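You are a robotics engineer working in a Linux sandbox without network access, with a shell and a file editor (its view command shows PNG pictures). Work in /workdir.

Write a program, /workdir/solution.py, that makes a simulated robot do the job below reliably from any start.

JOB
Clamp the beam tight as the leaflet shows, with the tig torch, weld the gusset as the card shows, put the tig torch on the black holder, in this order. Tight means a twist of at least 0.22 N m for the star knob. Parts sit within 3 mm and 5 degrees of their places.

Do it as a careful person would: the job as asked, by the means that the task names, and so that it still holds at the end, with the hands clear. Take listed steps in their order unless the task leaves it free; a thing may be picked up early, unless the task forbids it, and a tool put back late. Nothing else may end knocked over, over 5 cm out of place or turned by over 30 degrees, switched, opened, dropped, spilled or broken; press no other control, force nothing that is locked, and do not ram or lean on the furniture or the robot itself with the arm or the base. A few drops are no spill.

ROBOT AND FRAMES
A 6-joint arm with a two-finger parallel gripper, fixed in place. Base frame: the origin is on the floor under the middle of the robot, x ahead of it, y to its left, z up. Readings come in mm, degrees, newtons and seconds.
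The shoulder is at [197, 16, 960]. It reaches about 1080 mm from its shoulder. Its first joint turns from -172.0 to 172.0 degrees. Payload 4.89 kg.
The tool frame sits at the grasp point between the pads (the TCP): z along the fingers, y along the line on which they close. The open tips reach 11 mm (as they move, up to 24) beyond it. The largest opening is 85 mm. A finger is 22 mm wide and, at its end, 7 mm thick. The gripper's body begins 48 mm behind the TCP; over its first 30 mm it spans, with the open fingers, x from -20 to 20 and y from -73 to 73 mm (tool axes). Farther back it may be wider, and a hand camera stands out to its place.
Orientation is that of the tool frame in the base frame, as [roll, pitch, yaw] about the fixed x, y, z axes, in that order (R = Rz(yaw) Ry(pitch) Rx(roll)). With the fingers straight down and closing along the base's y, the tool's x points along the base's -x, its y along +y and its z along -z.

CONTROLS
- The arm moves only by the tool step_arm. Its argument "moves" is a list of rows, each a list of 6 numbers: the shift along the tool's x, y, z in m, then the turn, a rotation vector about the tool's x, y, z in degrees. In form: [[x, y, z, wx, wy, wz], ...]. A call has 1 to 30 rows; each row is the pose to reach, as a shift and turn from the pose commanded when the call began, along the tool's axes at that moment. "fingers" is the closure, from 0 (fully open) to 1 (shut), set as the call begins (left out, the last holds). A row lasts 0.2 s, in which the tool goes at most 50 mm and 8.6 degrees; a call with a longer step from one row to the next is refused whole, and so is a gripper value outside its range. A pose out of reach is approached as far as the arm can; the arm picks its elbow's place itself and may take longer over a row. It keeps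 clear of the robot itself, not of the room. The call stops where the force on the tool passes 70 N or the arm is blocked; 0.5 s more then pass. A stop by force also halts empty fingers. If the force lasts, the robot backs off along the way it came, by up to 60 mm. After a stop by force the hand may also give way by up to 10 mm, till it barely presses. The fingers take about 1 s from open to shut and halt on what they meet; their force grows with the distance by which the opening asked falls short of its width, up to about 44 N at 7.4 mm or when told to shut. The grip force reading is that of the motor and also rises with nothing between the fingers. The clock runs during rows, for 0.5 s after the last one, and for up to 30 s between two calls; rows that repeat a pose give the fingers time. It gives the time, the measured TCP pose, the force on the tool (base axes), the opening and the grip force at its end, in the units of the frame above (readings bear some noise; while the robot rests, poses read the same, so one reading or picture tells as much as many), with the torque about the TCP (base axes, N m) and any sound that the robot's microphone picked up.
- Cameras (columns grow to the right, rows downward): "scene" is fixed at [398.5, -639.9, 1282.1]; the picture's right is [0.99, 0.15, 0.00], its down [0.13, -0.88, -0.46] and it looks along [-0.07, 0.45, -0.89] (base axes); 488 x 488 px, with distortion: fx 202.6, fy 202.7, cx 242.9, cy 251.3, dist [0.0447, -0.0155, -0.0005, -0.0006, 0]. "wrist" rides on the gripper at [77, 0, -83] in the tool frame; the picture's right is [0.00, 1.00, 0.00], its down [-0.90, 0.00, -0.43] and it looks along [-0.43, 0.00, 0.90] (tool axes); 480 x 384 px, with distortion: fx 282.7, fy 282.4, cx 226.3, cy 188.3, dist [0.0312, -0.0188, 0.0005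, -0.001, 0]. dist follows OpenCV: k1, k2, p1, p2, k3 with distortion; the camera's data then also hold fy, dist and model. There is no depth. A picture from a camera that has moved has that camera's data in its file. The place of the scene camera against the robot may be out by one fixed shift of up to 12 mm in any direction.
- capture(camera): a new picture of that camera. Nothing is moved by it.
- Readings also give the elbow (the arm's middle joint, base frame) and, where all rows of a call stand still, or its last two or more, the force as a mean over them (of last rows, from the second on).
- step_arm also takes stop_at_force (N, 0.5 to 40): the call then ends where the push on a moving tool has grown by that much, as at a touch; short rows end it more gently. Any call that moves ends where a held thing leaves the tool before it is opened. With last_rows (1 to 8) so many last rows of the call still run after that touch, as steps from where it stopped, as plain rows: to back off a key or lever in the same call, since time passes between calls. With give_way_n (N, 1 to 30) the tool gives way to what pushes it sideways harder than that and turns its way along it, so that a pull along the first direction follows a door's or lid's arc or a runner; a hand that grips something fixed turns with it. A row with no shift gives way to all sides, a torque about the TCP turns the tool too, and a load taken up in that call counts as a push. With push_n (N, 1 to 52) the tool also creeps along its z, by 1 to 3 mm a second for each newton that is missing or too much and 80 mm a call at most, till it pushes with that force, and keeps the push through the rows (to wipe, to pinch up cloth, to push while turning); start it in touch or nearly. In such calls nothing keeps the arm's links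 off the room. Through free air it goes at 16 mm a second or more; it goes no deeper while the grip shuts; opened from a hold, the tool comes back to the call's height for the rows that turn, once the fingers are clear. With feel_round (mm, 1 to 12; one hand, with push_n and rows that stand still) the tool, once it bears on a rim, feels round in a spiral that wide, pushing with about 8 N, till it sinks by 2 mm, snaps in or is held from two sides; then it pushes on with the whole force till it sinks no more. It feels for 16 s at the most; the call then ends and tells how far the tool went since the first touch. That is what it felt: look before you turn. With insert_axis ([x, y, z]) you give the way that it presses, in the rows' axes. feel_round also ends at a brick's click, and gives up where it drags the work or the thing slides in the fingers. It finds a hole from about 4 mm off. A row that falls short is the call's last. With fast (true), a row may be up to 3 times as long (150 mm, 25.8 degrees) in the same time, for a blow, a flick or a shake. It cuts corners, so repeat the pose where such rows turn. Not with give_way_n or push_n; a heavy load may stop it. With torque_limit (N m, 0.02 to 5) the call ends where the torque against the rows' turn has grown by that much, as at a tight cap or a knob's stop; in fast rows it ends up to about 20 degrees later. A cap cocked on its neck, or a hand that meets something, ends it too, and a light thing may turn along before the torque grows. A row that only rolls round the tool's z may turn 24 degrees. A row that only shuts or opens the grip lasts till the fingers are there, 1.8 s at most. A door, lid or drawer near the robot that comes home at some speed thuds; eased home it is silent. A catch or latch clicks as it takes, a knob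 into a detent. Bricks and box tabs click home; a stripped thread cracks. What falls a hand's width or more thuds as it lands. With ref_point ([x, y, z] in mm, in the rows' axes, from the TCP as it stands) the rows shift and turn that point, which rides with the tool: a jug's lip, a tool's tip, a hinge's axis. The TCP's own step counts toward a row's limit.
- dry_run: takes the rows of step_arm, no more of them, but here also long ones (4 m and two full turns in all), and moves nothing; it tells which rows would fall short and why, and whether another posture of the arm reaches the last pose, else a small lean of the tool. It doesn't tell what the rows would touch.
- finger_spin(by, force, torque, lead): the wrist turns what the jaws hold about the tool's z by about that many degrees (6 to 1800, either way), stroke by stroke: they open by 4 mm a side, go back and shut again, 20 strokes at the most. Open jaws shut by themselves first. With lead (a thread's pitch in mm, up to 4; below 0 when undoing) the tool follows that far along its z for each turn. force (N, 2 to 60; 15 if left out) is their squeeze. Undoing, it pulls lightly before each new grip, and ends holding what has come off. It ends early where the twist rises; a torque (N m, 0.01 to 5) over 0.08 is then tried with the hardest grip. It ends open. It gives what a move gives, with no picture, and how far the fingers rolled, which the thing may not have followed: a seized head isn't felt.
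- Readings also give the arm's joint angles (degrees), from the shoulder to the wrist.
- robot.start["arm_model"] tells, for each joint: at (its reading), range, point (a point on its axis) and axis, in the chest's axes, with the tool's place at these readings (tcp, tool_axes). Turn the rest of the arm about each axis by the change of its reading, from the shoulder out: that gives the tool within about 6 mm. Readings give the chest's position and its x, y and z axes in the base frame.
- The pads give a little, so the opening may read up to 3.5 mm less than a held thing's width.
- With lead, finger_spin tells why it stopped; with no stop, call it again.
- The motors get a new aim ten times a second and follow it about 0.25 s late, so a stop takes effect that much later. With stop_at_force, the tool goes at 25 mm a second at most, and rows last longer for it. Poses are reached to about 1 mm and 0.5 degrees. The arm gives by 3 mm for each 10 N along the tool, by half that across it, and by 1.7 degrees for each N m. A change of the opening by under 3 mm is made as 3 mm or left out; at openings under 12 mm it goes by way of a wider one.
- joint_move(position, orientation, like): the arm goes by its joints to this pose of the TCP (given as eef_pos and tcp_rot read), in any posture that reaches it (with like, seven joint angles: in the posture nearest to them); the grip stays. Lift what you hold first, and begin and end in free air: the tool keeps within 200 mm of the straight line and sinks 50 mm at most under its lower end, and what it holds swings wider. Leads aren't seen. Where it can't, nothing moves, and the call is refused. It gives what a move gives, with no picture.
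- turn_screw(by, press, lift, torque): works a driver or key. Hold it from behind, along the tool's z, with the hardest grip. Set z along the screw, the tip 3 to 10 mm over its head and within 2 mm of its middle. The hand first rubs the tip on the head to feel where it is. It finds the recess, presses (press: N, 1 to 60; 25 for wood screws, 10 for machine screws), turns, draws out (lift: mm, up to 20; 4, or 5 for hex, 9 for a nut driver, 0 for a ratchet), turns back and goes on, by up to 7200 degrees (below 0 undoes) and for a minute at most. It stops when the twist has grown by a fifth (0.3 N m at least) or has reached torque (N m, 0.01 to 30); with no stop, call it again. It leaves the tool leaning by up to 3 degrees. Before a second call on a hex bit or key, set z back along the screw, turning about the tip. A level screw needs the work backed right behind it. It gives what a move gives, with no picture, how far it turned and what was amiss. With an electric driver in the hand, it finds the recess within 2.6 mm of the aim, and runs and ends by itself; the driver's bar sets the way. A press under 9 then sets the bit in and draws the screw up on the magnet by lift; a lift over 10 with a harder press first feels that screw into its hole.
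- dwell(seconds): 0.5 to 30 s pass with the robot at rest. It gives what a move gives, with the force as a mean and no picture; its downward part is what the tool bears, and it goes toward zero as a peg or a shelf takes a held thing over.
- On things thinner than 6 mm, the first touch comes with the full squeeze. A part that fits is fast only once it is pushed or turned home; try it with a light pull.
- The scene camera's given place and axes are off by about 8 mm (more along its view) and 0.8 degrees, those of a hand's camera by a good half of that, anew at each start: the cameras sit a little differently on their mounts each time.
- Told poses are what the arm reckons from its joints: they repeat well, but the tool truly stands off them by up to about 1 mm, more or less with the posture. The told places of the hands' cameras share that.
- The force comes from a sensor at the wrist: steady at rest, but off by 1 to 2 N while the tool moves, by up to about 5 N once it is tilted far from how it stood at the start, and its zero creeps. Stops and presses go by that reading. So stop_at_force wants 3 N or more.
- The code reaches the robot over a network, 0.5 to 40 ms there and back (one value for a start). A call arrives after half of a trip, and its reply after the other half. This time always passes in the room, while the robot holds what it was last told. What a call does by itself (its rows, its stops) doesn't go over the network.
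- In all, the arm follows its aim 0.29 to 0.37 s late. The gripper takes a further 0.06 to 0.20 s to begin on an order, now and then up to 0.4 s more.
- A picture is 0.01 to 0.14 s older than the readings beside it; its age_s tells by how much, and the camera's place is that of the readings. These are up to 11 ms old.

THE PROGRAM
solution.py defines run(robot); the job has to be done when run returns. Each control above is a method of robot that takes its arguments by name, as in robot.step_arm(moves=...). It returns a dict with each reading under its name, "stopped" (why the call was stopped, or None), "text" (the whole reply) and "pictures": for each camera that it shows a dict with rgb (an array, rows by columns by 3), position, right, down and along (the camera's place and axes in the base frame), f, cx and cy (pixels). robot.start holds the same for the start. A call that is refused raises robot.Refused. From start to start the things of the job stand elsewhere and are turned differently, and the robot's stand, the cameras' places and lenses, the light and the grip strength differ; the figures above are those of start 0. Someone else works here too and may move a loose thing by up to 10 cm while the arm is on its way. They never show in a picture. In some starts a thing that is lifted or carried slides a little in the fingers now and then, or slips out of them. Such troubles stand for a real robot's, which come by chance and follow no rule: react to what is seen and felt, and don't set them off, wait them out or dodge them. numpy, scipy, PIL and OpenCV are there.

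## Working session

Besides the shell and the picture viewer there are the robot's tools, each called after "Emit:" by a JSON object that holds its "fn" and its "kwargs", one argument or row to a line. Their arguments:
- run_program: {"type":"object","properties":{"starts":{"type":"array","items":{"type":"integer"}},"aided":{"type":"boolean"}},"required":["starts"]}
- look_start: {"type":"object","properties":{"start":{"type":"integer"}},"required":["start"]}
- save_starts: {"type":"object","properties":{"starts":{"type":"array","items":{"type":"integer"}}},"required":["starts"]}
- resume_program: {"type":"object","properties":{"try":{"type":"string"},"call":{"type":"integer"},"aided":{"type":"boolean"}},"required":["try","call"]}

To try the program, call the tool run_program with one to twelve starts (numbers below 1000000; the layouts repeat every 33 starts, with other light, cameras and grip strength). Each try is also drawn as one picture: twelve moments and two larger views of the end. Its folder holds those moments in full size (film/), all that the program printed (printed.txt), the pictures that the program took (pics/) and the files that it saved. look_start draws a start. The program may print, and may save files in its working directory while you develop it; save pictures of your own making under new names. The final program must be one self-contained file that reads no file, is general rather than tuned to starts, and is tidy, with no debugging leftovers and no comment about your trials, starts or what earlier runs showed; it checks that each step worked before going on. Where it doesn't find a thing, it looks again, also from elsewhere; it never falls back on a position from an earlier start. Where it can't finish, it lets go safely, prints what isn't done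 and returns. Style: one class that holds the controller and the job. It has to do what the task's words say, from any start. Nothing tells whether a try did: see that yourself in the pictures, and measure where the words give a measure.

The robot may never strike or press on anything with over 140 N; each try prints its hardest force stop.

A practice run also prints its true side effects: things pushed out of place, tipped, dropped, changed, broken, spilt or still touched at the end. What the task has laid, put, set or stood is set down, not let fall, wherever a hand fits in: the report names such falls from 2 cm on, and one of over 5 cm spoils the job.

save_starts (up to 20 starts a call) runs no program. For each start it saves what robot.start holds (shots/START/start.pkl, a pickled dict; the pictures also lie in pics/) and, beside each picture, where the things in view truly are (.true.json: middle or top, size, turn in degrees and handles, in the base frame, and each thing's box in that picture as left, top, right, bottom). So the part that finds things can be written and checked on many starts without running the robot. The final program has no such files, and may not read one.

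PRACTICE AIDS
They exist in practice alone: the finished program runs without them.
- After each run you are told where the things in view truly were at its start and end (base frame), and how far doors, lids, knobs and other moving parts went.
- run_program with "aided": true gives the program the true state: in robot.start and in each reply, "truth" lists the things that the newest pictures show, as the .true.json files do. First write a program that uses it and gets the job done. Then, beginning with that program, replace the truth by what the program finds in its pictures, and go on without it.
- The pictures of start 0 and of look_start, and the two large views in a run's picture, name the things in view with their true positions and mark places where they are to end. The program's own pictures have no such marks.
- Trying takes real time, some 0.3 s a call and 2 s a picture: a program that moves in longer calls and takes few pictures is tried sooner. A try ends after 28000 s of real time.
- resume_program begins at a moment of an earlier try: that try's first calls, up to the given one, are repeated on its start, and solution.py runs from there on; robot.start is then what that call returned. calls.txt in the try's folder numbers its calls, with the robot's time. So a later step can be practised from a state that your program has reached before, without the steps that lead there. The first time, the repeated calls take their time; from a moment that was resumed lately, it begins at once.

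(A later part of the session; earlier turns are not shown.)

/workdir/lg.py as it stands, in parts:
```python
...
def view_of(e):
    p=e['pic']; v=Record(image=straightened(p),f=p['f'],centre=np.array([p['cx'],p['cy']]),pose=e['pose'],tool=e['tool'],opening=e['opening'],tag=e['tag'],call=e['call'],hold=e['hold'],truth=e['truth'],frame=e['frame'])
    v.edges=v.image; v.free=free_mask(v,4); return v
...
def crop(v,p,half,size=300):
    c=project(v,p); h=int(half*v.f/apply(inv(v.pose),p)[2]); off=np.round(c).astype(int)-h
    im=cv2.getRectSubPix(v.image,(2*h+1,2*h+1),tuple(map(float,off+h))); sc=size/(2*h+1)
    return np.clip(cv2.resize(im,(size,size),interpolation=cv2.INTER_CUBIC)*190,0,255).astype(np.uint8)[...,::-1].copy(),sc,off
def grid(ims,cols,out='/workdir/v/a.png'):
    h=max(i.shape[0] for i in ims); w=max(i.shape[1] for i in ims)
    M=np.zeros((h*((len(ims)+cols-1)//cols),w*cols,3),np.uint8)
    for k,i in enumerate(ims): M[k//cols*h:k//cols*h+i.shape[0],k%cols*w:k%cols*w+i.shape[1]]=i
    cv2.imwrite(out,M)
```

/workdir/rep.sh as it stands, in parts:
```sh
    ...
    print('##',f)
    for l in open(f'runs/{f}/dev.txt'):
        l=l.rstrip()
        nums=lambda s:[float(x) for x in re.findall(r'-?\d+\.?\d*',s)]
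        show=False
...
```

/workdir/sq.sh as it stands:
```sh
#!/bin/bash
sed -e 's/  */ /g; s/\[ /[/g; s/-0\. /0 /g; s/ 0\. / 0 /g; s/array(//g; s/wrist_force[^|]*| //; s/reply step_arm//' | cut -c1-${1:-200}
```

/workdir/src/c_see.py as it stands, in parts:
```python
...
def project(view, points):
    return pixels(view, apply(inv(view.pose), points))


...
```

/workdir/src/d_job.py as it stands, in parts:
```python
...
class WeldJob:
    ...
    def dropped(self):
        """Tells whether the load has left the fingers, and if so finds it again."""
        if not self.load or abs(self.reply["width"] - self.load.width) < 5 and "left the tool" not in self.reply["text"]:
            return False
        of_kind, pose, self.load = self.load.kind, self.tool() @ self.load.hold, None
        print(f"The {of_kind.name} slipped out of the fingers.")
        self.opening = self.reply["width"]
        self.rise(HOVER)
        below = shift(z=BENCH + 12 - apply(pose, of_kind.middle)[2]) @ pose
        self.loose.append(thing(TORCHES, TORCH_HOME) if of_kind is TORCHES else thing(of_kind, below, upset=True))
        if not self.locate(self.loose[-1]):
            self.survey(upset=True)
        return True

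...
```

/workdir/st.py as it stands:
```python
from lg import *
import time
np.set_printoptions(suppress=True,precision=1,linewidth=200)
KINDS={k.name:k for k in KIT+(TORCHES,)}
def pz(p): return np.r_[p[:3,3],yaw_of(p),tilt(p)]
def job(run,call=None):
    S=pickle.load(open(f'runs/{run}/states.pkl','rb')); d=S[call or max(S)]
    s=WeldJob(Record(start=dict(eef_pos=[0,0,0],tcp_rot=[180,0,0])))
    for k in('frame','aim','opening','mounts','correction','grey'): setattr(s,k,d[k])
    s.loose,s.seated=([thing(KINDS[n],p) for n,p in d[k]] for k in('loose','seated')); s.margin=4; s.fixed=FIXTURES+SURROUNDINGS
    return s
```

Emit:
{"fn": "run_program", "kwargs": {
  "starts": [5,9,15,16],
  "aided": true
}}

```text
start 5: the program crashed; ended at 3731 s after 2424 calls; force stops 0; side effects: none; picture: runs/025_start5/film.png
truly, at the start (base frame, mm): locating pin middle [967.0, 124.0, 762.0], turned 9.0 degrees; locating pin middle [963.0, -9.0, 762.0], turned -35.0 degrees; locating pin middle [959.0, 203.0, 762.0], turned 35.0 degrees; locating pin middle [765.0, 113.0, 762.0], turned 23.0 degrees; locating pin middle [985.0, -108.0, 762.0], turned 79.0 degrees; locating pin middle [956.0, -198.0, 762.0], turned 146.0 degrees; short square tube middle [663.0, -175.0, 752.0], turned -92.0 degrees; flat bar middle [725.0, -130.0, 756.0], turned -90.0 degrees; channel rib middle [926.0, 322.0, 752.0], turned 108.0 degrees; channel rib middle [698.0, 172.0, 752.0], turned -11.0 degrees; gusset middle [685.0, 298.0, 753.0], turned 15.0 degrees; clamp strap middle [942.0, -395.0, 746.0], turned 109.0 degrees; star knob middle [786.0, -408.0, 752.0], turned -57.0 degrees; star knob middle [1009.0, -187.0, 752.0], turned -140.0 degrees; tig torch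 middle [695.0, -447.0, 805.0], turned -90.0 degrees; black holder top [695.0, -445.0, 760.0], turned 90.0 degrees
truly, at the end (base frame, mm): locating pin middle [983.0, 108.0, 748.0], turned -69.0 degrees; locating pin middle [963.0, -9.0, 762.0], turned -35.0 degrees; locating pin middle [959.0, 203.0, 762.0], turned 35.0 degrees; locating pin middle [765.0, 113.0, 762.0], turned 23.0 degrees; locating pin middle [985.0, -108.0, 762.0], turned 79.0 degrees; locating pin middle [956.0, -198.0, 762.0], turned 146.0 degrees; short square tube middle [823.0, -149.0, 770.0], turned -90.0 degrees; flat bar middle [725.0, -131.0, 756.0], turned -90.0 degrees; channel rib middle [860.0, -295.0, 770.0], turned -90.0 degrees; channel rib middle [860.0, -5.0, 770.0], turned 90.0 degrees; gusset middle [860.0, -150.0, 792.0], turned -90.0 degrees; clamp strap middle [888.0, -277.0, 769.0], turned -49.0 degrees; clamp strap middle [860.0, -255.0, 786.0], turned -88.0 degrees; star knob middle [866.0, -432.0, 752.0], turned -144.0 degrees; star knob middle [1009.0, -187.0, 752.0], turned -140.0 degrees; tig torch middle [695.0, -447.0, 805.0], turned -90.0 degrees
The square tube slipped out of the fingers.
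The flat bar slipped out of the fingers.
The rib slipped out of the fingers.
The rib slipped out of the fingers.
The gusset slipped out of the fingers.
The strap slipped out of the fingers.
The strap slipped out of the fingers.
The star knob slipped out of the fingers.
Traceback (most recent call last):
  File "solution.py", line 1837, in run
    try: a.run()
         ~~~~~^^
  File "solution.py", line 1685, in run
    self.clamp()
    ~~~~~~~~~~^^
  File "solution.py", line 1586, in clamp
    self.install(of_kind, place)
    ~~~~~~~~~~~~^^^^^^^^^^^^^^^^
  File "solution.py", line 1803, in install
    try: super().install(k,place)
         ~~~~~~~~~~~~~~~^^^^^^^^^
  File "solution.py", line 1740, in install
    s.checkpoint(); s.say('=====',k.name,place[:2,3]); return super().install(k,place)
                                                              ~~~~~~~~~~~~~~~^^^^^^^^^
  File "solution.py", line 1569, in install
    part = self.put(plan) if self.take(plan) else None
                             ~~~~~~~~~^^^^^^
  File "solution.py", line 1828, in take
    return not s.dropped()
               ~~~~~~~~~^^
  File "solution.py", line 1406, in dropped
    self.survey(upset=True)
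    ~~~~~~~~~~~^^^^^^^^^^^^
  File "solution.py", line 1737, in survey
    s.tag='survey'; t0=time.time(); super().survey(views,upset); s.say('survey missing',[k.name for k in s.missing()],[(t.kind.name,pz(t.pose)) for t in s.loose if tilt(t.pose)>3],round(time.time()-t0))
                                    ~~~~~~~~~~~~~~^^^^^^^^^^^^^
  File "solution.py", line 1195, in survey
    self.grey = bench_grey(views)
                ~~~~~~~~~~^^^^^^^
  File "solution.py", line 709, in bench_grey
    seen = np.vstack([sample(v.image, project(v, grid))[sample(v.free, project(v, grid)) > 0.99] for v in views])
ValueError: need at least one array to concatenate

start 9: the program ran to its end; ended at 4256 s after 2446 calls; force stops 0; side effects: jig knob on the floor; picture: runs/025_start9/film.png
truly, at the start (base frame, mm): locating pin middle [804.0, 477.0, 762.0], turned 162.0 degrees; locating pin middle [618.0, 221.0, 762.0], turned -121.0 degrees; locating pin middle [749.0, 419.0, 762.0], turned -177.0 degrees; locating pin middle [564.0, 259.0, 762.0], turned 32.0 degrees; locating pin middle [611.0, 121.0, 762.0], turned 32.0 degrees; locating pin middle [855.0, 110.0, 762.0], turned 140.0 degrees; short square tube middle [517.0, 18.0, 752.0], turned -88.0 degrees; flat bar middle [575.0, 20.0, 756.0], turned -90.0 degrees; channel rib middle [678.0, 477.0, 752.0], turned -95.0 degrees; channel rib middle [784.0, 224.0, 752.0], turned 176.0 degrees; gusset middle [540.0, 348.0, 753.0], turned 87.0 degrees; clamp strap middle [848.0, -79.0, 746.0], turned -120.0 degrees; clamp strap middle [715.0, -310.0, 746.0], turned 137.0 degrees; star knob middle [838.0, -252.0, 752.0], turned 107.0 degrees; star knob middle [604.0, -186.0, 752.0], turned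 -11.0 degrees; tig torch middle [545.0, -297.0, 805.0], turned -90.0 degrees
truly, at the end (base frame, mm): locating pin middle [804.0, 477.0, 762.0], turned 162.0 degrees; locating pin middle [618.0, 221.0, 762.0], turned -121.0 degrees; locating pin middle [749.0, 419.0, 762.0], turned -177.0 degrees; locating pin middle [564.0, 259.0, 762.0], turned 32.0 degrees; locating pin middle [611.0, 121.0, 762.0], turned 32.0 degrees; locating pin middle [855.0, 110.0, 762.0], turned 140.0 degrees; short square tube middle [673.0, 0.0, 770.0], turned -90.0 degrees; flat bar middle [739.0, 0.0, 770.0], turned -90.0 degrees; channel rib middle [711.0, 145.0, 770.0], turned -90.0 degrees; channel rib middle [852.0, 49.0, 752.0], turned 41.0 degrees; gusset middle [711.0, 0.0, 792.0], turned 90.0 degrees; clamp strap middle [710.0, -105.0, 789.0], turned 90.0 degrees; clamp strap middle [711.0, 105.0, 789.0], turned 90.0 degrees; star knob middle [710.0, 105.0, 807.0], turned 149.0 degrees; tig torch middle [545.0, -297.0, 805.0], turned -90.0 degrees; black holder top [545.0, -295.0, 760.0], turned 90.0 degrees
The square tube slipped out of the fingers.
The flat bar slipped out of the fingers.
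The rib slipped out of the fingers.
The rib slipped out of the fingers.
The gusset slipped out of the fingers.
The strap slipped out of the fingers.
The strap slipped out of the fingers.
The star knob slipped out of the fingers.
The star knob slipped out of the fingers.
The tig torch slipped out of the fingers.
The beam is clamped, the gusset is welded and the tig torch is on its holder.

start 15: the program ran to its end; ended at 2024 s after 958 calls; force stops 0; side effects: none; picture: runs/025_start15/film.png
truly, at the start (base frame, mm): locating pin middle [601.0, -410.0, 762.0], turned 85.0 degrees; locating pin middle [735.0, -545.0, 762.0], turned 146.0 degrees; locating pin middle [850.0, -391.0, 762.0], turned -179.0 degrees; locating pin middle [639.0, -260.0, 762.0], turned -13.0 degrees; locating pin middle [572.0, -260.0, 762.0], turned 51.0 degrees; locating pin middle [574.0, -364.0, 762.0], turned 178.0 degrees; short square tube middle [393.0, -390.0, 752.0], turned -139.0 degrees; flat bar middle [385.0, -499.0, 756.0], turned -135.0 degrees; channel rib middle [836.0, -323.0, 752.0], turned 59.0 degrees; channel rib middle [772.0, -468.0, 752.0], turned 111.0 degrees; gusset middle [647.0, -344.0, 753.0], turned 138.0 degrees; clamp strap middle [609.0, -655.0, 746.0], turned -14.0 degrees; clamp strap middle [238.0, -763.0, 746.0], turned -139.0 degrees; star knob middle [262.0, -907.0, 752.0], turned -13.0 degrees; star knob middle [321.0, -859.0, 752.0], turned -177.0 degrees; tig torch middle [140.0, -702.0, 805.0], turned -135.0 degrees
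truly, at the end (base frame, mm): locating pin middle [601.0, -410.0, 762.0], turned 85.0 degrees; locating pin middle [735.0, -545.0, 762.0], turned 146.0 degrees; locating pin middle [639.0, -260.0, 762.0], turned -13.0 degrees; locating pin middle [572.0, -260.0, 762.0], turned 51.0 degrees; locating pin middle [574.0, -364.0, 762.0], turned 178.0 degrees; short square tube middle [440.0, -582.0, 770.0], turned -135.0 degrees; flat bar middle [487.0, -629.0, 770.0], turned -135.0 degrees; channel rib middle [365.0, -711.0, 770.0], turned -135.0 degrees; channel rib middle [569.0, -506.0, 770.0], turned 46.0 degrees; gusset middle [467.0, -608.0, 792.0], turned 45.0 degrees; clamp strap middle [393.0, -683.0, 789.0], turned 45.0 degrees; clamp strap middle [541.0, -533.0, 789.0], turned -135.0 degrees; star knob middle [541.0, -534.0, 807.0], turned 43.0 degrees; star knob middle [392.0, -682.0, 807.0], turned -74.0 degrees; tig torch middle [138.0, -703.0, 805.0], turned -135.0 degrees; weld card middle [641.0, -839.0, 851.0], turned -135.0 degrees
The square tube slipped out of the fingers.
The flat bar slipped out of the fingers.
The rib slipped out of the fingers.
The rib slipped out of the fingers.
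The rib slipped out of the fingers.
The gusset slipped out of the fingers.
The strap slipped out of the fingers.
The strap slipped out of the fingers.
The star knob slipped out of the fingers.
The star knob slipped out of the fingers.
The tig torch slipped out of the fingers.
The beam is clamped, the gusset is welded and the tig torch is on its holder.

start 16: the program ran to its end; ended at 3532 s after 2002 calls; force stops 0; side effects: tig torch was let fall 2 cm into its place; picture: runs/025_start16/film.png
truly, at the start (base frame, mm): locating pin middle [255.0, 533.0, 762.0], turned -96.0 degrees; locating pin middle [419.0, 406.0, 762.0], turned 76.0 degrees; locating pin middle [270.0, 385.0, 762.0], turned 27.0 degrees; locating pin middle [332.0, 635.0, 762.0], turned -92.0 degrees; short square tube middle [486.0, 170.0, 752.0], turned -49.0 degrees; flat bar middle [534.0, 209.0, 756.0], turned -45.0 degrees; channel rib middle [611.0, 480.0, 752.0], turned 24.0 degrees; channel rib middle [345.0, 508.0, 752.0], turned 3.0 degrees; gusset middle [355.0, 381.0, 753.0], turned -36.0 degrees; clamp strap middle [779.0, 372.0, 746.0], turned -150.0 degrees; clamp strap middle [913.0, 127.0, 746.0], turned 113.0 degrees; star knob middle [910.0, 212.0, 752.0], turned -138.0 degrees; star knob middle [851.0, 14.0, 752.0], turned -100.0 degrees; tig torch middle [737.0, -37.0, 805.0], turned -45.0 degrees; black holder top [735.0, -35.0, 760.0], turned 135.0 degrees
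truly, at the end (base frame, mm): locating pin middle [255.0, 533.0, 762.0], turned -96.0 degrees; locating pin middle [474.0, 719.0, 762.0], turned 63.0 degrees; locating pin middle [419.0, 406.0, 762.0], turned 76.0 degrees; locating pin middle [530.0, 495.0, 748.0], turned 47.0 degrees; locating pin middle [270.0, 385.0, 762.0], turned 27.0 degrees; locating pin middle [332.0, 635.0, 762.0], turned -92.0 degrees; short square tube middle [616.0, 263.0, 770.0], turned -45.0 degrees; flat bar middle [676.0, 322.0, 764.0], turned -46.0 degrees; channel rib middle [815.0, 107.0, 752.0], turned -45.0 degrees; channel rib middle [734.0, 207.0, 770.0], turned -111.0 degrees; gusset middle [644.0, 291.0, 792.0], turned -45.0 degrees; clamp strap middle [718.0, 215.0, 789.0], turned -45.0 degrees; clamp strap middle [570.0, 364.0, 784.0], turned 136.0 degrees; star knob middle [718.0, 216.0, 808.0], turned -169.0 degrees; star knob middle [569.0, 364.0, 804.0], turned 104.0 degrees; tig torch middle [735.0, -39.0, 813.0], turned -45.0 degrees
The square tube slipped out of the fingers.
The flat bar slipped out of the fingers.
The rib slipped out of the fingers.
The rib slipped out of the fingers.
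The gusset slipped out of the fingers.
The strap slipped out of the fingers.
The strap slipped out of the fingers.
The star knob slipped out of the fingers.
The star knob slipped out of the fingers.
The tig torch slipped out of the fingers.
Stopped because the tig torch couldn't be taken. Not done: welding the gusset, putting the tig torch on its holder.
```

```bash
cd /workdir; cat > ch.sh <<'E'
#!/bin/bash
# chaos digest: ./ch.sh run [from to]
python3 - "$@" <<'P' | ./sq.sh ${W:-150}
import sys,re
f=sys.argv[1]; lo,hi=(map(int,sys.argv[2:4]) if len(sys.argv)>2 else (0,99999))
prev=None; n=0
for l in open(f'runs/{f}/dev.txt'):
    m=re.match(r'\[(\d+) t=\d+\] *(.*)',l.rstrip())
    if not m: continue
    c,t=int(m[1]),m[2]
    if not lo<=c<=hi: continue
    if t.startswith('locate'): t=re.sub(r'locate (.*?) \[.*?\] -> ',r'loc \1 ',t); t=re.sub(r' d\[.*','',t)
    elif t.startswith('plan'): t=re.sub(r' skew 0| open.*/\d+','',t)
    elif t.startswith('survey'): t=t[:t.index(']')+1]
    elif t.startswith('reply'):
        if 'left the tool' in t: t='REAL SLIP'
        else: continue
    elif t.startswith('lower False'): t='lower False %.0f'%float(re.findall(r'-?\d+\.?\d*',t)[2])
    elif not t.startswith(('CHAOS','TRUTH','GAVE','=====','take False','SITS False','TIGHT False')): continue
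    if t==prev: continue
    prev=t; print(c,t)
P
E
chmod +x ch.sh; ./ch.sh 025_start15 | cut -c1-130 | head -120
```

```text
64 survey missing []
64 ===== square tube [-29. 0.]
64 plan square tube [-198.4 102.7 -18. 175.5 0 ] c0.2 lean 0/0 0s
72 loc square tube m1 [[-198.3, 102.6, -18. , 175.6, 0 ])]
72 plan square tube [-198.3 102.6 -18. 175.6 0 ] c0.2 lean 0/0 0s
80 CHAOS square tube way
104 loc square tube WIDE upset [[-95.7, 60.8, -16. , -0.7, 0.8])]
104 TRUTH [([-95., 59., -6.]), 90)] est [-96. 61. -3.]
104 plan square tube [-95.7 60.8 -16. -0.7 0.8] c8.1 lean 0/1 4s
124 loc square tube m1 upset [[-95. , 60.7, -18. , -0.3, 0 ])]
124 TRUTH [([-95., 59., -6.]), 90)] est [-95. 61. -5.]
124 plan square tube [-95. 60.7 -18. -0.3 0 ] c8.6 lean 0/0 4s
139 ===== flat bar [37.5 0 ]
139 plan flat bar [-126.9 20. -15.5 -180. 0 ] c0.2 lean 0/0 0s
148 loc flat bar m1 [[-126.2, 20.2, -16.2, -180. , 0 ])]
148 plan flat bar [-126.2 20.2 -16.2 -180. 0 ] c0.2 lean 0/0 0s
156 CHAOS flat bar (0, 0)
179 loc flat bar WIDE upset [[-126. , 21.1, -13.7, 179.7, 0 ])]
179 TRUTH [([-126., 20., -2.]), 0)] est [-126. 21. -1.]
179 plan flat bar [-126. 21.1 -13.7 179.7 0 ] c0.2 lean 0/0 0s
199 loc flat bar m1 upset [[-126. , 21.1, -13.9, 179.7, 0 ])]
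199 TRUTH [([-126., 20., -2.]), 0)] est [-126. 21. -1.]
199 plan flat bar [-126. 21.1 -13.9 179.7 0 ] c0.2 lean 0/0 0s
214 ===== rib [8.5 -145. ]
214 plan rib [125.1 315.1 -18. 156.4 0 ] c1.5 lean 0/0 0s
222 CHAOS rib (0, 48)
235 loc rib WIDE upset [[116.1, 308.8, -18. , 155.5, 0 ])]
235 TRUTH [([117., 307., -6.]), 0)] est [116. 309. -6.]
235 plan rib [68.1 463.2 -18. 104.1 0 ] c0.1 lean 0/0 2s
243 CHAOS rib way
263 loc rib WIDE upset []
263 TRUTH [] est None
305 survey missing []
305 plan rib [169.7 5.4 -18. 92.8 0 ] c1.8 lean 0/0 2s
313 loc rib m1 upset [[169.4, 5.1, -18. , 92.9, 0 ])]
313 TRUTH [([170., 4., -6.]), 0)] est [169. 5. -6.]
313 plan rib [169.4 5.1 -18. 92.9 0 ] c1.8 lean 0/0 1s
328 ===== rib [8.5 145. ]
328 plan PUSH [116.1 308.8 -18. 155.5 0 ] [133.4 298.8 -18. 155.5 0 ] [116.1 308.8 31.1 -24.5 180. ] c3.0 4s
337 loc rib m1 upset [[116. , 308.7, -18. , 155. , 0 ])]
337 TRUTH [([117., 307., -6.]), 0)] est [116. 309. -6.]
337 plan PUSH [116. 308.7 -18. 155. 0 ] [133.3 298.7 -18. 155. 0 ] [116. 308.7 31.1 35. 180. ] c3.0 5s
353 loc rib m1 upset [[132.3, 299.8, -18. , 155.7, 0 ])]
353 TRUTH [([133., 298., -6.]), 0)] est [132. 300. -6.]
353 plan rib [132.3 299.8 -18. 155.7 0 ] c0.3 lean 0/0 0s
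363 REAL SLIP
382 loc rib WIDE upset [[138.1, 270.1, -5.5, 178.1, 90. ])]
382 TRUTH [([127., 269., -6.]), 0)] est [126. 270. -6.]
382 plan PARK [30. 470. -18. 118.1 0 ] rib [138.1 270.1 -5.5 178.1 90. ] c5.6 lean 45/45 1s
390 loc rib m1 upset [[125.9, 270.9, -18. , -1.8, 0 ])]
390 TRUTH [([127., 269., -6.]), 0)] est [126. 271. -6.]
390 plan rib [125.9 270.9 -18. -1.8 0 ] c1.3 lean 0/0 0s
405 ===== gusset [8.5 0 ]
405 plan gusset [-50.9 314.5 -18. 93.1 0 ] c0.2 lean 0/0 0s
413 CHAOS gusset way
433 loc gusset WIDE upset [[8.4, 0.4, 21. , 0 , 0 ])]
433 TRUTH [([9., -1., 34.]), 0)] est [8. 0 34.]
433 plan gusset [8.4 0.4 21. 0 0. ] c0.2 lean 0/0 0s
449 loc gusset m1 upset [[8.4, 0.3, 20.8, 0 , 0 ])]
449 TRUTH [([9., -1., 34.]), 0)] est [8. 0 34.]
449 plan gusset [8.4 0.3 20.8 0 0 ] c0.2 lean 0/0 0s
464 ===== strap [8.5 -105. ]
464 plan strap [-43.4 -270.5 -18. 86.1 0 ] c0.3 lean 0/0 0s
473 CHAOS strap way
493 loc strap WIDE upset [[-6. , -227.4, -18. , 78.2, 0 ])]
493 TRUTH [([-6., -228., -12.]), 0)] est [-6. -227. -12.]
493 plan strap [142.5 67.5 -18. 31.5 0 ] c0.3 lean 0/0 1s
501 CHAOS strap (0, 48)
514 loc strap WIDE upset [[151.4, 78.9, -18. , 42.4, 0 ])]
514 TRUTH [([153., 77., -12.]), 0)] est [151. 79. -12.]
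514 plan strap [151.4 78.9 -18. 42.4 0 ] c0.4 lean 10/10 1s
522 loc strap m1 upset [[151.5, 79.1, -18. , 42.4, 0 ])]
522 TRUTH [([153., 77., -12.]), 0)] est [152. 79. -12.]
522 plan strap [151.5 79.1 -18. 42.4 0 ] c0.4 lean 10/10 0s
537 ===== strap [8.5 105. ]
537 plan strap [-6. -227.4 -18. 78.2 0 ] c4.0 lean 10/10 1s
546 loc strap m1 upset [[-5.9, -227.6, -18. , 78.3, 0 ])]
546 TRUTH [([10., -106., 31.]), 0), ([-6., -228., -12.]), 0)] est [-6. -228. -12.]
546 plan strap [-5.9 -227.6 -18. 78.3 0 ] c3.9 lean 10/10 1s
561 ===== star knob [8.5 -105. ]
561 plan star knob [82.8 -280.2 -18. 47.8 0 ] c0.3 lean 0/0 0s
570 CHAOS star knob (45, 0)
591 loc star knob WIDE upset [[-17.3, -271.1, 7. , -175.6, 180. ])]
591 TRUTH [([75., -357., -6.]), 0), ([-17., -272., -6.]), 180)] est [-17. -271. -5.]
591 plan PARK [-30. -340. -18. 31.4 0 ] star knob [74.6 -355.4 -18. 31.4 0 ] c0.4 lean 2/2 1s
599 CHAOS star knob way
619 loc star knob WIDE upset [[-3.1, -410.8, 7. , -172.3, 180. ])]
619 TRUTH [([-3., -412., -6.]), 180), ([-17., -272., -6.]), 180)] est [-3. -411. -5.]
619 plan PARK [24.6 -261.3 -2.6 -25.6 90. ] star knob [-17.3 -271.1 7. -175.6 180. ] c10.8 lean 27/63 skew 30 5s
627 loc star knob m1 upset [[-17.5, -271.2, 7. , -175.5, 180. ])]
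627 TRUTH [([-17., -272., -6.]), 180)] est [-17. -271. -6.]
627 plan PARK [24.6 -261.3 -2.6 154.5 90. ] star knob [-17.5 -271.2 7. -175.5 180. ] c10.6 lean 27/63 skew 30 5s
650 loc star knob WIDE upset [[20.2, -258.4, -1.2, 154.2, 90.5])]
650 TRUTH [([26., -248., -1.]), 90)] est [26. -247. -1.]
650 plan PARK [0. -250. -18. 169.9 0 ] star knob [20.2 -258.4 -1.2 154.2 90.5] c7.0 lean 42/51 1s
658 loc star knob m1 upset [[20.4, -258.1, -1.2, 154.5, 90.2])]
658 TRUTH [([26., -248., -1.]), 90)] est [26. -247. -1.]
658 plan PARK [0. -250. -18. 168.9 0 ] star knob [20.4 -258.1 -1.2 154.5 90.2] c6.9 lean 42/50 1s
681 loc star knob m1 upset [[-0.3, -249.6, -18. , 49. , 0 ])]
681 TRUTH [([0., -251., -6.]), 0)] est [0 -250. -6.]
681 plan star knob [-0.3 -249.6 -18. 49. 0 ] c0.3 lean 0/0 0s
702 ===== star knob [8.5 105. ]
702 plan PARK [-55.3 -358.4 -2.6 -22.3 90. ] star knob [-3.1 -410.8 7. -172.3 180. ] c10.7 lean 52/38 skew 15 5s
711 loc star knob m1 upset [[-3.1, -411. , 7. , -171.8, 180. ])]
711 TRUTH [([-3., -412., -6.]), 180)] est [-3. -411. -5.]
711 plan PARK [-60. -370. 7. -21.8 180. ] star knob [-3.1 -411. 7. -171.8 180. ] c1.9 lean 0/0 60s
734 loc star knob m1 upset [[-60.7, -369.9, 7. , -141.8, 180. ])]
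734 TRUTH [] est [-61. -370. -5.]
734 plan PARK [-55.4 -358.4 -2.6 158.2 90. ] star knob [-60.7 -369.9 7. -141.8 180. ] c11.9 lean 55/35 skew 30 5s
757 loc star knob m1 upset [[-58.7, -357.9, -0.7, -21. , 91.9])]
757 TRUTH [([-63., -370., 0.]), 90)] est [-63. -370. -1.]
757 plan PARK [-55.4 -358.4 -2.6 -21.4 90. ] star knob [-58.7 -357.9 -0.7 -21. 91.9] c4.0 lean 23/14 4s
780 loc star knob m1 upset [[-58.8, -357.3, -1.1, -22.2, 90.6])]
780 TRUTH [([-64., -370., 0.]), 90)] est [-63. -369. -1.]
780 plan PARK [-55.3 -358.4 -2.6 -22.1 90. ] star knob [-58.8 -357.3 -1.1 -22.2 90.6] c4.5 lean 19/16 skew -15 7s
803 loc star knob m1 upset [[-54.9, -357.5, -1.4, -6.5, 91.6])]
803 TRUTH [([-57., -371., -1.]), 90)] est [-56. -370. -2.]
803 plan PARK [-72.4 -368.5 -2.6 83.3 90. ] star knob [-54.9 -357.5 -1.4 -6.5 91.6] c2.3 lean 14/2 22s
826 loc star knob m1 upset [[-71.3, -365.6, -1.6, 83.5, 87.7])]
826 TRUTH [([-59., -368., 0.]), 90)] est [-59. -367. -1.]
```

```bash
cd /workdir; ./ch.sh 025_start5 | cut -c1-125 | awk '{k=$0; sub(/^[0-9]+ /,"",k); gsub(/[-0-9. ]+/,"",k); c[k]++; if (c[k]<=5 || $2=="CHAOS" || $2=="=====" || $2=="GAVE") print}' | head -110
```

```text
68 survey missing []
68 ===== square tube [-29. 0.]
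68 plan square tube [-189.2 -25.2 -18. 178.3 0 ] c0.2 lean 0/0 0s
76 loc square tube m1 [[-189.1, -25.2, -18. , 178.4, 0 ])]
76 plan square tube [-189.1 -25.2 -18. 178.4 0 ] c0.2 lean 0/0 0s
84 CHAOS square tube way
108 loc square tube WIDE upset [[-92.2, -20.4, -18. , 179.2, 0 ])]
108 TRUTH [([-93., -21., -5.]), 180)] est [-92. -20. -5.]
108 plan square tube [-92.2 -20.4 -18. 179.2 0 ] c7.9 lean 0/0 6s
128 loc square tube m1 upset [[-92.1, -20.5, -18. , 179.2, 0 ])]
128 TRUTH [([-93., -21., -5.]), 180)] est [-92. -20. -5.]
128 plan square tube [-92.1 -20.5 -18. 179.2 0 ] c7.9 lean 0/0 5s
144 ===== flat bar [37.5 0 ]
144 plan flat bar [-126.6 20. -13.9 -180. 0 ] c0.2 lean 0/0 0s
153 loc flat bar m1 [[-126.4, 19.9, -14.9, -180. , 0 ])]
153 plan flat bar [-126.4 19.9 -14.9 -180. 0 ] c0.2 lean 0/0 0s
161 CHAOS flat bar (0, 0)
184 loc flat bar WIDE upset [[-126.7, 19.4, -13.8, 180. , 0 ])]
184 TRUTH [([-127., 19., -1.]), 0)] est [-127. 19. -1.]
184 plan flat bar [-126.7 19.4 -13.8 180. 0 ] c0.2 lean 0/0 0s
204 loc flat bar WIDE upset []
204 TRUTH [([-127., 19., -1.]), 0)] est None
246 survey missing []
246 plan flat bar [-126.7 19.7 -13.5 -179.9 0 ] c0.2 lean 0/0 0s
266 loc flat bar WIDE upset []
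266 TRUTH [([-127., 19., -1.]), 0)] est None
308 survey missing []
308 plan flat bar [-126.6 19.7 -13.5 180. 0 ] c0.2 lean 0/0 0s
328 loc flat bar WIDE upset []
328 TRUTH [([-127., 19., -1.]), 0)] est None
370 survey missing []
390 loc flat bar WIDE upset []
390 TRUTH [([-127., 19., -1.]), 0)] est None
432 survey missing []
452 loc flat bar WIDE upset []
452 TRUTH [([-127., 19., -1.]), 0)] est None
700 loc flat bar WIDE upset [[-126.6, 28.3, -14.1, 179.9, 0 ])]
700 TRUTH [([-127., 19., -1.]), 0)] est [-127. 28. -2.]
1836 GAVE UP the flat bar wouldn't go into its place
1836 ===== rib [8.5 -145. ]
1836 plan rib [-154.3 321.7 -18. 169.3 0 ] c0.3 lean 0/0 0s
1844 CHAOS rib (0, 48)
1857 loc rib WIDE upset [[-137.2, 314.8, -5.5, 162. , 90. ])]
1857 TRUTH [([-150., 319., -5.]), 90)] est [-149. 319. -5.]
1857 plan rib [74.7 472.2 -18. 107.7 0 ] c0.4 lean 10/10 0s
1865 CHAOS rib way
1885 loc rib WIDE upset [[107.3, 267.7, 25.1, -92.5, 90. ])]
1885 plan rib [107.3 267.7 25.1 -92.5 90. ] c8.6 lean 50/40 1s
1894 loc rib m1 upset [[107.5, 267.7, 25.4, -92.3, 90. ])]
1894 plan rib [107.5 267.7 25.4 -92.3 90. ] c8.6 lean 50/40 0s
1909 ===== rib [8.5 145. ]
1909 plan PARK [-150. 320. -18. 162. 0.] rib [-137.2 314.8 -5.5 162. 90. ] c5.5 lean 45/45 1s
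1918 loc rib m1 upset [[-137.2, 315.1, -5.5, 162.3, 90. ])]
1918 plan PARK [-150. 320. -18. 162.3 0 ] rib [-137.2 315.1 -5.5 162.3 90. ] c5.5 lean 45/45 1s
1942 loc rib m1 upset [[-148.5, 319.1, -18. , 162.7, 0 ])]
1942 plan rib [-148.5 319.1 -18. 162.7 0 ] c0.3 lean 0/0 0s
1958 ===== gusset [8.5 0 ]
1958 plan gusset [-167. 448.5 -18. 105.4 0 ] c0.2 lean 0/0 0s
1966 CHAOS gusset way
1986 loc gusset WIDE upset [[-80.8, 330.6, -18. , 74.7, 0 ])]
1986 plan gusset [-80.8 330.6 -18. 74.7 0 ] c0.4 lean 0/0 0s
1994 loc gusset m1 upset [[-80.6, 330.5, -18. , 74.8, 0 ])]
1994 plan gusset [-80.6 330.5 -18. 74.8 0 ] c0.4 lean 0/0 0s
2009 ===== strap [8.5 -105. ]
2009 plan strap [90.4 -244.8 -18. 108.5 0 ] c1.0 lean 20/20 0s
2017 CHAOS strap way
2037 loc strap WIDE upset []
2163 survey missing ['strap']
2163 plan strap [-52.5 -391.2 -18. 77.4 0 ] c0.3 lean 0/0 0s
2171 CHAOS strap (0, 48)
2192 loc strap WIDE upset [[-43. , -354.1, -18. , 70.2, 0 ])]
2192 plan strap [-43. -354.1 -18. 70.2 0 ] c0.3 lean 0/0 0s
2200 loc strap m1 upset [[-42.8, -354.3, -18. , 70.3, 0 ])]
2200 plan strap [-42.8 -354.3 -18. 70.3 0 ] c0.3 lean 0/0 0s
2212 lower False 22
2236 lower False 21
2244 lower False 22
2248 lower False 21
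2268 plan strap [-210. -100. -18. -0.1 0 ] c0.3 lean 0/0 0s
2277 loc strap m1 upset [[-209.2, -100.4, -18. , -179.9, 0 ])]
2290 lower False 21
2354 loc strap m1 upset [[-208.9, -100.6, -18. , -179.9, 0 ])]
2354 TRUTH [] est [-209. -101. -12.]
2369 ===== strap [8.5 105. ]
2412 GAVE UP no strap is to be had
2412 ===== star knob [8.5 -105. ]
2412 plan star knob [-65.6 -258.4 -18. 2.8 0 ] c0.4 lean 0/0 0s
2420 CHAOS star knob (45, 0)
2424 loc star knob WIDE upset []
```

```bash
cd /workdir; cat > dd.sh <<'E'
./ch.sh "$@" | cut -c1-125 | awk '{k=$0; sub(/^[0-9]+ /,"",k); gsub(/[-0-9. ]+/,"",k); if ($2=="CHAOS"|| $2=="=====") delete c; c[k]++; if (c[k]<=2) print}'
E
chmod +x dd.sh; ./dd.sh 025_start9 | grep -v 'c0\.[0-9] lean' | head -90
```

```text
66 survey missing []
66 ===== square tube [-29. 0.]
74 loc square tube m1 [[-184.8, 17.9, -18. , 1.7, 0 ])]
82 CHAOS square tube way
106 loc square tube WIDE upset [[-189.2, 81.3, -18. , 2. , 0 ])]
106 TRUTH [([-190., 81., -6.]), 90)] est [-189. 81. -5.]
126 loc square tube m1 upset [[-189.4, 81.4, -18. , 2. , 0 ])]
126 TRUTH [([-190., 81., -6.]), 90)] est [-189. 81. -5.]
141 ===== flat bar [37.5 0 ]
150 loc flat bar m1 [[-126.3, 19.8, -15.7, -179.9, 0 ])]
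158 CHAOS flat bar (0, 0)
181 loc flat bar WIDE upset []
181 TRUTH [([-127., 20., -2.]), 0)] est None
223 survey missing []
243 loc flat bar WIDE upset []
243 TRUTH [([-127., 20., -2.]), 0)] est None
285 survey missing []
305 loc flat bar m1 upset [[-126.1, 19.9, -13.9, 180. , 0 ])]
305 TRUTH [([-127., 20., -2.]), 0)] est [-126. 20. -1.]
320 ===== rib [8.5 145. ]
328 CHAOS rib (0, 48)
349 loc rib WIDE upset [[143.9, 167.5, -3.7, 149.2, 90.3])]
349 TRUTH [([137., 158., 8.]), 90)] est [137. 157. -4.]
357 CHAOS rib way
378 loc rib WIDE upset [[26.1, 224.4, 7. , -96.5, 180. ])]
378 TRUTH [([26., 224., -6.]), 180), ([137., 158., 8.]), 90)] est [26. 224. -6.]
378 plan PARK [-60. 290. 7. -96.5 180. ] rib [26.1 224.4 7. -96.5 180. ] c1.2 lean 0/0 9s
387 loc rib m1 upset [[26. , 224.8, 7. , -96.8, 180. ])]
387 TRUTH [([26., 224., -6.]), 180), ([137., 158., 8.]), 90)] est [26. 225. -5.]
387 plan PARK [-60. 290. 7. -96.8 180. ] rib [26. 224.8 7. -96.8 180. ] c1.2 lean 0/0 13s
412 loc rib m1 upset [[-59.8, 290.4, 7. , -96.9, 180. ])]
412 TRUTH [] est [-60. 290. -6.]
436 TRUTH [([-60., 291., 6.]), 90)] est [-60. 291. 6.]
436 plan rib [-47.3 289.2 6. -96.9 90. ] c8.2 lean 50/40 1s
451 ===== rib [8.5 -145. ]
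451 plan PARK [150. 50. -18. -104.3 0 ] rib [143.9 167.5 -3.7 149.2 90.3] c15.2 lean 41/53 skew 30 3s
469 loc rib WIDE upset []
469 TRUTH [([9., 145., 12.]), 0), ([138., 157., 7.]), 90)] est None
511 survey missing []
511 plan PARK [150. 50. -18. 60.8 0 ] rib [130.3 147.4 11. 60.8 90. ] c12.5 lean 40/50 skew 30 2s
528 loc rib WIDE upset [[186.4, 253.3, -13.6, 1.7, 6.5])]
528 TRUTH [([139., 157., 7.]), 90)] est [188. 253. -1.]
528 plan PUSH [186.4 253.3 -13.6 1.7 6.5] [134.4 283.3 -13.6 1.7 6.5] [184.3 246.4 39.4 61.7 140. ] c6.5 14s
544 loc rib WIDE upset [[130.5, 146.2, -5.5, 55.1, 90. ])]
544 TRUTH [([9., 145., 12.]), 0), ([138., 156., -6.]), 90)] est [138. 157. -5.]
544 plan PARK [142.9 39.7 -5.5 55.1 90. ] rib [130.5 146.2 -5.5 55.1 90. ] c1.3 lean 0/0 4s
553 loc rib m1 upset [[130.5, 146.3, -5.5, 54.7, 90. ])]
553 TRUTH [([9., 145., 12.]), 0), ([138., 156., -6.]), 90)] est [138. 156. -6.]
553 plan PARK [142.8 39.8 -5.5 54.7 90. ] rib [130.5 146.3 -5.5 54.7 90. ] c1.4 lean 0/0 4s
577 loc rib m1 upset [[143.1, 40.1, -5.5, 55. , 90. ])]
577 TRUTH [([150., 50., -6.]), 90)] est [150. 50. -5.]
596 take False 85.1
615 take False 85.1
1082 GAVE UP the rib wouldn't go into its place
1082 ===== gusset [8.5 0 ]
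1090 CHAOS gusset way
1110 loc gusset WIDE upset []
1110 TRUTH [([-36., 225., 6.]), 16)] est None
1152 survey missing []
1168 loc gusset WIDE upset []
1168 TRUTH [([-36., 225., 6.]), 16)] est None
1210 survey missing []
1922 loc gusset m1 upset [[-36.2, 223.4, -7.1, -0.9, 10.2])]
1922 TRUTH [([-36., 225., 6.]), 16)] est [-36. 226. 6.]
1937 ===== strap [8.5 105. ]
1945 CHAOS strap way
1957 loc strap WIDE upset [[104. , -0.1, -18. , 4.9, 0 ])]
1957 TRUTH [([104., -0., -12.]), 0)] est [104. 0 -12.]
1965 CHAOS strap (0, 48)
1978 loc strap WIDE upset [[8.8, -299.7, -18. , 1. , 0 ])]
1978 TRUTH [([8., -300., -12.]), 0)] est [9. -300. -12.]
1986 loc strap m1 upset [[8.8, -299.7, -18. , 1. , 0 ])]
1986 TRUTH [([8., -300., -12.]), 0)] est [9. -300. -12.]
2001 ===== strap [8.5 -105. ]
2001 plan PUSH [104. -0.1 -18. 4.9 0 ] [121.3 -10.1 -18. 4.9 0 ] [104. -0.1 18.1 -175.1 180. ] c2.9 4s
2010 loc strap m1 upset [[104. , -0.1, -18. , 4.8, 0 ])]
2010 TRUTH [([104., -0., -12.]), 0)] est [104. 0 -12.]
2010 plan PUSH [104. -0.1 -18. 4.8 0 ] [121.3 -10.1 -18. 4.8 0 ] [104. -0.1 18.1 -175.2 180. ] c2.9 4s
2025 loc strap m1 upset [[121.1, -9.5, -18. , 5.1, 0 ])]
2025 TRUTH [([121., -10., -12.]), 0)] est [121. -9. -12.]
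2040 ===== star knob [8.5 105. ]
2048 CHAOS star knob (45, 0)
2069 loc star knob WIDE upset []
2069 TRUTH [] est None
2197 survey missing ['star knob']
2206 CHAOS star knob way
2226 loc star knob WIDE upset [[122.5, -88.8, -18. , 54.8, 0 ])]
2226 TRUTH [([122., -89., -6.]), 0)] est [123. -89. -5.]
2234 loc star knob m1 upset [[122.5, -88.7, -18. , 54.8, 0 ])]
2234 TRUTH [([122., -89., -6.]), 0)] est [122. -89. -6.]
```

```bash
cd /workdir; ./dd.sh 025_start16 | grep -v 'c0\.[0-9] lean' | head -100
```

```text
66 survey missing []
66 ===== square tube [-29. 0.]
74 loc square tube m1 [[-185.3, 25.4, -22.4, 175.7, 4.7])]
74 plan square tube [-185.3 25.4 -22.4 175.7 4.7] c1.8 lean 4/2 0s
82 CHAOS square tube way
106 loc square tube WIDE upset [[-91.3, 6.3, -18. , 0.2, 0 ])]
106 TRUTH [([-92., 8., -4.]), 180)] est [-91. 6. -5.]
106 plan square tube [-91.3 6.3 -18. 0.2 0 ] c7.7 lean 0/0 4s
126 loc square tube m1 upset [[-90.6, 6.3, -18. , 0.5, 0 ])]
126 TRUTH [([-92., 8., -4.]), 180)] est [-91. 6. -5.]
126 plan square tube [-90.6 6.3 -18. 0.5 0 ] c7.3 lean 0/0 3s
141 ===== flat bar [37.5 0 ]
150 loc flat bar m1 [[-126.3, 19.9, -15.9, -179.8, 0 ])]
158 CHAOS flat bar (0, 0)
181 loc flat bar WIDE upset [[-126.2, 20.4, -13.9, -179.7, 0 ])]
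181 TRUTH [([-127., 21., -0.]), 0)] est [-126. 20. -1.]
201 loc flat bar m1 upset [[-126.4, 20.3, -13.7, -179.7, 0 ])]
201 TRUTH [([-127., 21., -0.]), 0)] est [-126. 20. -1.]
216 ===== rib [8.5 -145. ]
224 CHAOS rib (0, 48)
237 loc rib WIDE upset [[110.9, 142.8, 7. , -167.2, 180. ])]
237 TRUTH [([110., 143., -4.]), 180)] est [111. 143. -5.]
246 CHAOS rib way
266 loc rib WIDE upset []
266 TRUTH [([11., -120., 27.]), 90)] est None
392 survey missing ['rib']
392 plan PARK [-57.2 307.8 6. -167.2 90. ] rib [110.9 142.8 7. -167.2 180. ] c7.2 lean 40/50 4s
401 loc rib m1 upset [[110.6, 142.7, 7. , -167.2, 180. ])]
401 TRUTH [([110., 143., -4.]), 180)] est [111. 143. -5.]
401 plan PARK [-62.8 332.2 6. -167.2 90. ] rib [110.6 142.7 7. -167.2 180. ] c6.7 lean 43/48 3s
426 loc rib m1 upset [[-62.4, 331.7, 6. , 13.9, 90. ])]
426 TRUTH [([-59., 320., 8.]), 90)] est [-59. 320. 6.]
426 plan rib [-62.4 331.7 6. 13.9 90. ] c8.2 lean 50/40 1s
439 lower False 34
447 lower False 23
505 TRUTH [([1., -250., -4.]), 0), ([11., -122., 14.]), 90)] est [2. -251. -5.]
582 TRUTH [([-0., -251., -4.]), 0), ([11., -122., 14.]), 90)] est [0. -252. -6.]
1439 GAVE UP the rib wouldn't go into its place
1439 ===== gusset [8.5 0 ]
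1447 CHAOS gusset way
1467 loc gusset WIDE upset [[-35.5, 135.5, 24.7, 4.5, 0 ])]
1467 TRUTH [([-36., 137., 40.]), 0)] est [-36. 135. 38.]
1475 loc gusset m1 upset [[-35.5, 135.7, 25.5, 4.5, 0 ])]
1475 TRUTH [([-36., 137., 40.]), 0)] est [-35. 136. 39.]
1490 ===== strap [8.5 -105. ]
1498 CHAOS strap way
1518 loc strap WIDE upset [[119.9, -65.3, -18. , 33.2, 0 ])]
1518 TRUTH [([119., -64., -10.]), 0)] est [120. -65. -12.]
1526 loc strap m1 upset [[120. , -65.2, -18. , 33.1, 0 ])]
1526 TRUTH [([119., -64., -10.]), 0)] est [120. -65. -12.]
1534 CHAOS strap (0, 48)
1548 loc strap WIDE upset [[129.6, -71. , -18. , 53.1, 0 ])]
1548 TRUTH [([129., -70., -10.]), 0)] est [130. -71. -12.]
1556 loc strap m1 upset [[129.6, -71.2, -18. , 53.1, 0 ])]
1556 TRUTH [([129., -70., -10.]), 0)] est [130. -71. -12.]
1571 ===== strap [8.5 105. ]
1587 ===== star knob [8.5 -105. ]
1595 CHAOS star knob (45, 0)
1608 loc star knob WIDE upset [[135.4, -255.8, -10.2, 170.5, 56. ])]
1608 TRUTH [([136., -245., -1.]), 54)] est [137. -246. -3.]
1616 CHAOS star knob way
1636 loc star knob WIDE upset [[6.1, -179.4, 7.5, -2.8, 56.9])]
1636 TRUTH [([6., -189., 17.]), 54)] est [6. -190. 14.]
1636 plan star knob [135.4 -255.8 -10.2 170.5 56. ] c6.2 lean 54/2 0s
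1644 loc star knob m1 upset [[135.6, -255.8, -11. , 170.8, 55.4])]
1644 TRUTH [([136., -245., -1.]), 54)] est [137. -246. -4.]
1644 plan star knob [135.6 -255.8 -11. 170.8 55.4] c6.2 lean 54/2 0s
1665 ===== star knob [8.5 105. ]
1665 plan PARK [0. -310. -18. -5.8 0 ] star knob [6.1 -179.4 7.5 -2.8 56.9] c2.9 lean 28/35 1s
1674 loc star knob m1 upset [[6. , -179.4, 8. , -2.6, 56.7])]
1674 TRUTH [([8., -104., 52.]), 0), ([6., -189., 17.]), 54)] est [6. -190. 15.]
1674 plan PARK [0. -310. -18. -5.5 0 ] star knob [6. -179.4 8. -2.6 56.7] c2.9 lean 28/34 1s
1697 loc star knob m1 upset [[-0.3, -310.7, -18. , 52.8, 0 ])]
1697 TRUTH [([-1., -310., -4.]), 0)] est [0 -311. -6.]
1720 ===== weld
1725 loc tig torch m1 [[-156.5, -311.9, 60.1, 0.1, 0 ])]
1725 TRUTH [([-157., -296., 49.]), 0)] est [-157. -296. 47.]
1733 CHAOS tig torch (0, 0)
1748 loc tig torch WIDE []
1748 TRUTH [([-160., -296., 57.]), 25)] est None
1874 survey missing ['rib', 'tig torch']
2000 survey missing ['tig torch']
```

```bash
cd /workdir; grep -E '^\[(181|243) ' runs/025_start9/dev.txt | ./sq.sh 120 | head -14; sed -n '/^\[577 /,/^\[616 /p' runs/025_start9/dev.txt | ./sq.sh 160 | head -30; cat > w15.py <<'E'
from st import *
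ims=[]
for run,lo,hi,p in(('025_start5',2017,2037,(36,-127,11)),('025_start16',246,266,(11,-120,27)),('025_start9',1152,1168,(-36,225,6)),('025_start9',451,469,(138,157,7)),('025_start16',1733,1748,(-160,-296,57))):
    L=[e for e in pickle.load(open(f'runs/{run}/log.pkl','rb')) if lo<e['call']<=hi]
    V=[view_of(e) for e in L]; V=[v for v in V if (np.abs(project(v,p)-(240,192))<(200,150)).all()][:4]
    for k in range(4): ims.append(crop(V[k],np.array(p),100 if p[2]>50 else 65,230)[0][::-1,::-1] if k<len(V) else np.zeros((230,230,3),np.uint8))
grid([ims[4*(k%5)+k//5] for k in range(20)],5)
E
python3 w15.py
```

```text
[181 t=290] . flat bar [-124. 20. -6.] 0 0 0.41 0.39 685 2.2 False
[181 t=290] . flat bar [-124. 7. -6.] 0 0 0.36 0.31 679 2.2 False
[181 t=290] . flat bar [-124. 29. -5.] 0 0 0.36 0.32 686 2.2 False
[181 t=290] . flat bar [-129. 4. 29.] 90 180 0.34 0.28 571 -18.2 False
[181 t=290] . flat bar [-148. -9. 38.] 0 180 0.32 0.32 412 -26.8 False
[181 t=290] . flat bar [-130. 27. 30.] 90 -180 0.33 0.27 578 -19.6 False
[181 t=290] . flat bar [-128. 0 28.] 90 180 0.32 0.28 574 -17.2 False
[181 t=290] locate flat bar [-126.4 20.1 -18.5 179.8 0.2] -> WIDE upset [] d[0.3 -3.7 -0.1 0.5 -0.2 0.6] sup 0.32 col 0.
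[181 t=290] TRUTH [([-127., 20., -2.]), 0)] est None
[243 t=378] . flat bar [-124. 20. -5.] 0 0 0.40 0.38 687 2.2 False
[243 t=378] . flat bar [-124. 12. -6.] 0 0 0.35 0.33 683 2.2 False
[243 t=378] . flat bar [-124. 36. -6.] 0 0 0.34 0.30 694 2.2 False
[243 t=378] . flat bar [-147. -8. 37.] 0 180 0.33 0.30 411 -25.4 False
[243 t=378] . flat bar [-129. 4. 28.] 90 -180 0.33 0.29 576 -17.6 False
[577 t=1012] . rib [150. 50. -5.] 90 55 0.63 0.71 355 -30.0 True
[577 t=1012] . rib [150. 50. -6.] 0 55 0.54 0.72 319 3.4 0
[577 t=1012] . rib [150. 50. -6.] 0 -125 0.39 0.69 424 3.5 0
[577 t=1012] locate rib [142.8 39.8 -5.5 54.7 90. ] -> m1 upset [[143.1, 40.1, -5.5, 55. , 90. ])] d[0 0 0. 0 0. -0.1] sup 0.54 col 0.72 seen 319
[577 t=1012] TRUTH [([150., 50., -6.]), 90)] est [150. 50. -5.]
[577 t=1012] plan PARK [150. 50. -18. 85. 0.] rib [143.1 40.1 -5.5 55. 90. ] c14.9 lean 30/60 skew 30 open 82/56 2s
[580 t=1022] hover rib d[0. 0.2 -0.3 1.1 0 0 ] sup 0.76 col 0.38 seen 79
[596 t=1057] . rib [153. 50. -5.] 90 55 0.66 0.72 357 -30.0 True
[596 t=1057] . rib [153. 50. -6.] 0 55 0.55 0.72 319 3.4 0
[596 t=1057] . rib [153. 50. -6.] 0 -125 0.41 0.70 425 3.5 0
[596 t=1057] locate rib [143.1 40.1 -5.5 55. 90. ] -> m2 upset [[145.5, 39.8, -5.5, 55.3, 90. ])] d[0 -0.1 0 0. 0 -0.2] sup 0.55 col 0.72 seen 319
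[596 t=1057] TRUTH [([153., 50., -6.]), 90)] est [153. 50. -5.]
[596 t=1057] take False 85.1
[596 t=1057] plan PARK [150. 20. -18. 85.3 0 ] rib [145.5 39.8 -5.5 55.3 90. ] c15.5 lean 27/62 skew 30 open 82/56 2s
[599 t=1066] hover rib d[0. 0.2 0.2 1.3 0 0 ] sup 0.73 col 0.41 seen 80
[615 t=1100] . rib [155. 50. -5.] 90 56 0.68 0.73 359 -29.8 True
[615 t=1100] . rib [155. 50. -6.] 0 55 0.58 0.72 317 3.4 0
[615 t=1100] . rib [155. 50. -5.] 0 -125 0.42 0.70 429 3.4 0
[615 t=1100] locate rib [145.5 39.8 -5.5 55.3 90. ] -> m3 upset [[147.7, 39.7, -5.5, 55.6, 90. ])] d[-0.1 0 0 0. 0 -0.2] sup 0.58 col 0.72 seen 317
[615 t=1100] TRUTH [([155., 50., -6.]), 90)] est [155. 50. -5.]
[615 t=1100] take False 85.1
[615 t=1100] plan PARK [142.9 39.7 -5.5 55.6 90. ] rib [147.7 39.7 -5.5 55.6 90. ] c1.3 lean 0/0 skew 0 open 62/56 4s
[618 t=1112] hover rib d[0. 0.1 -0.1 0.1 0 0 ] sup 0.69 col 0.55 seen 72
[622 t=1116] grasped sup 0.88 n 44 w 48.1 true [-0.6 -0.5 0.6] tilt 90/90
[623 t=1118] take True 48.1 hold dev [0.2 0 0.2 0 0 0 ]
[625 t=1120] held [0. 0 0. 0 0 0.] w 48.1 true [0 -0.2 0.2] tilt 90/90 
[627 t=1123] felt at [0.1 0.3 4.2] F [0.1 -0.4 0 ] T [6. 9. -1.]
[627 t=1123] lower True [-0.2 0 0.3 -0.2 0.1 -0.1]
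[640 t=1153] . rib [150. 50. -5.] 90 56 0.67 0.71 357 -30.0 True
[640 t=1153] . rib [150. 50. -6.] 0 56 0.56 0.71 319 3.5 0
```

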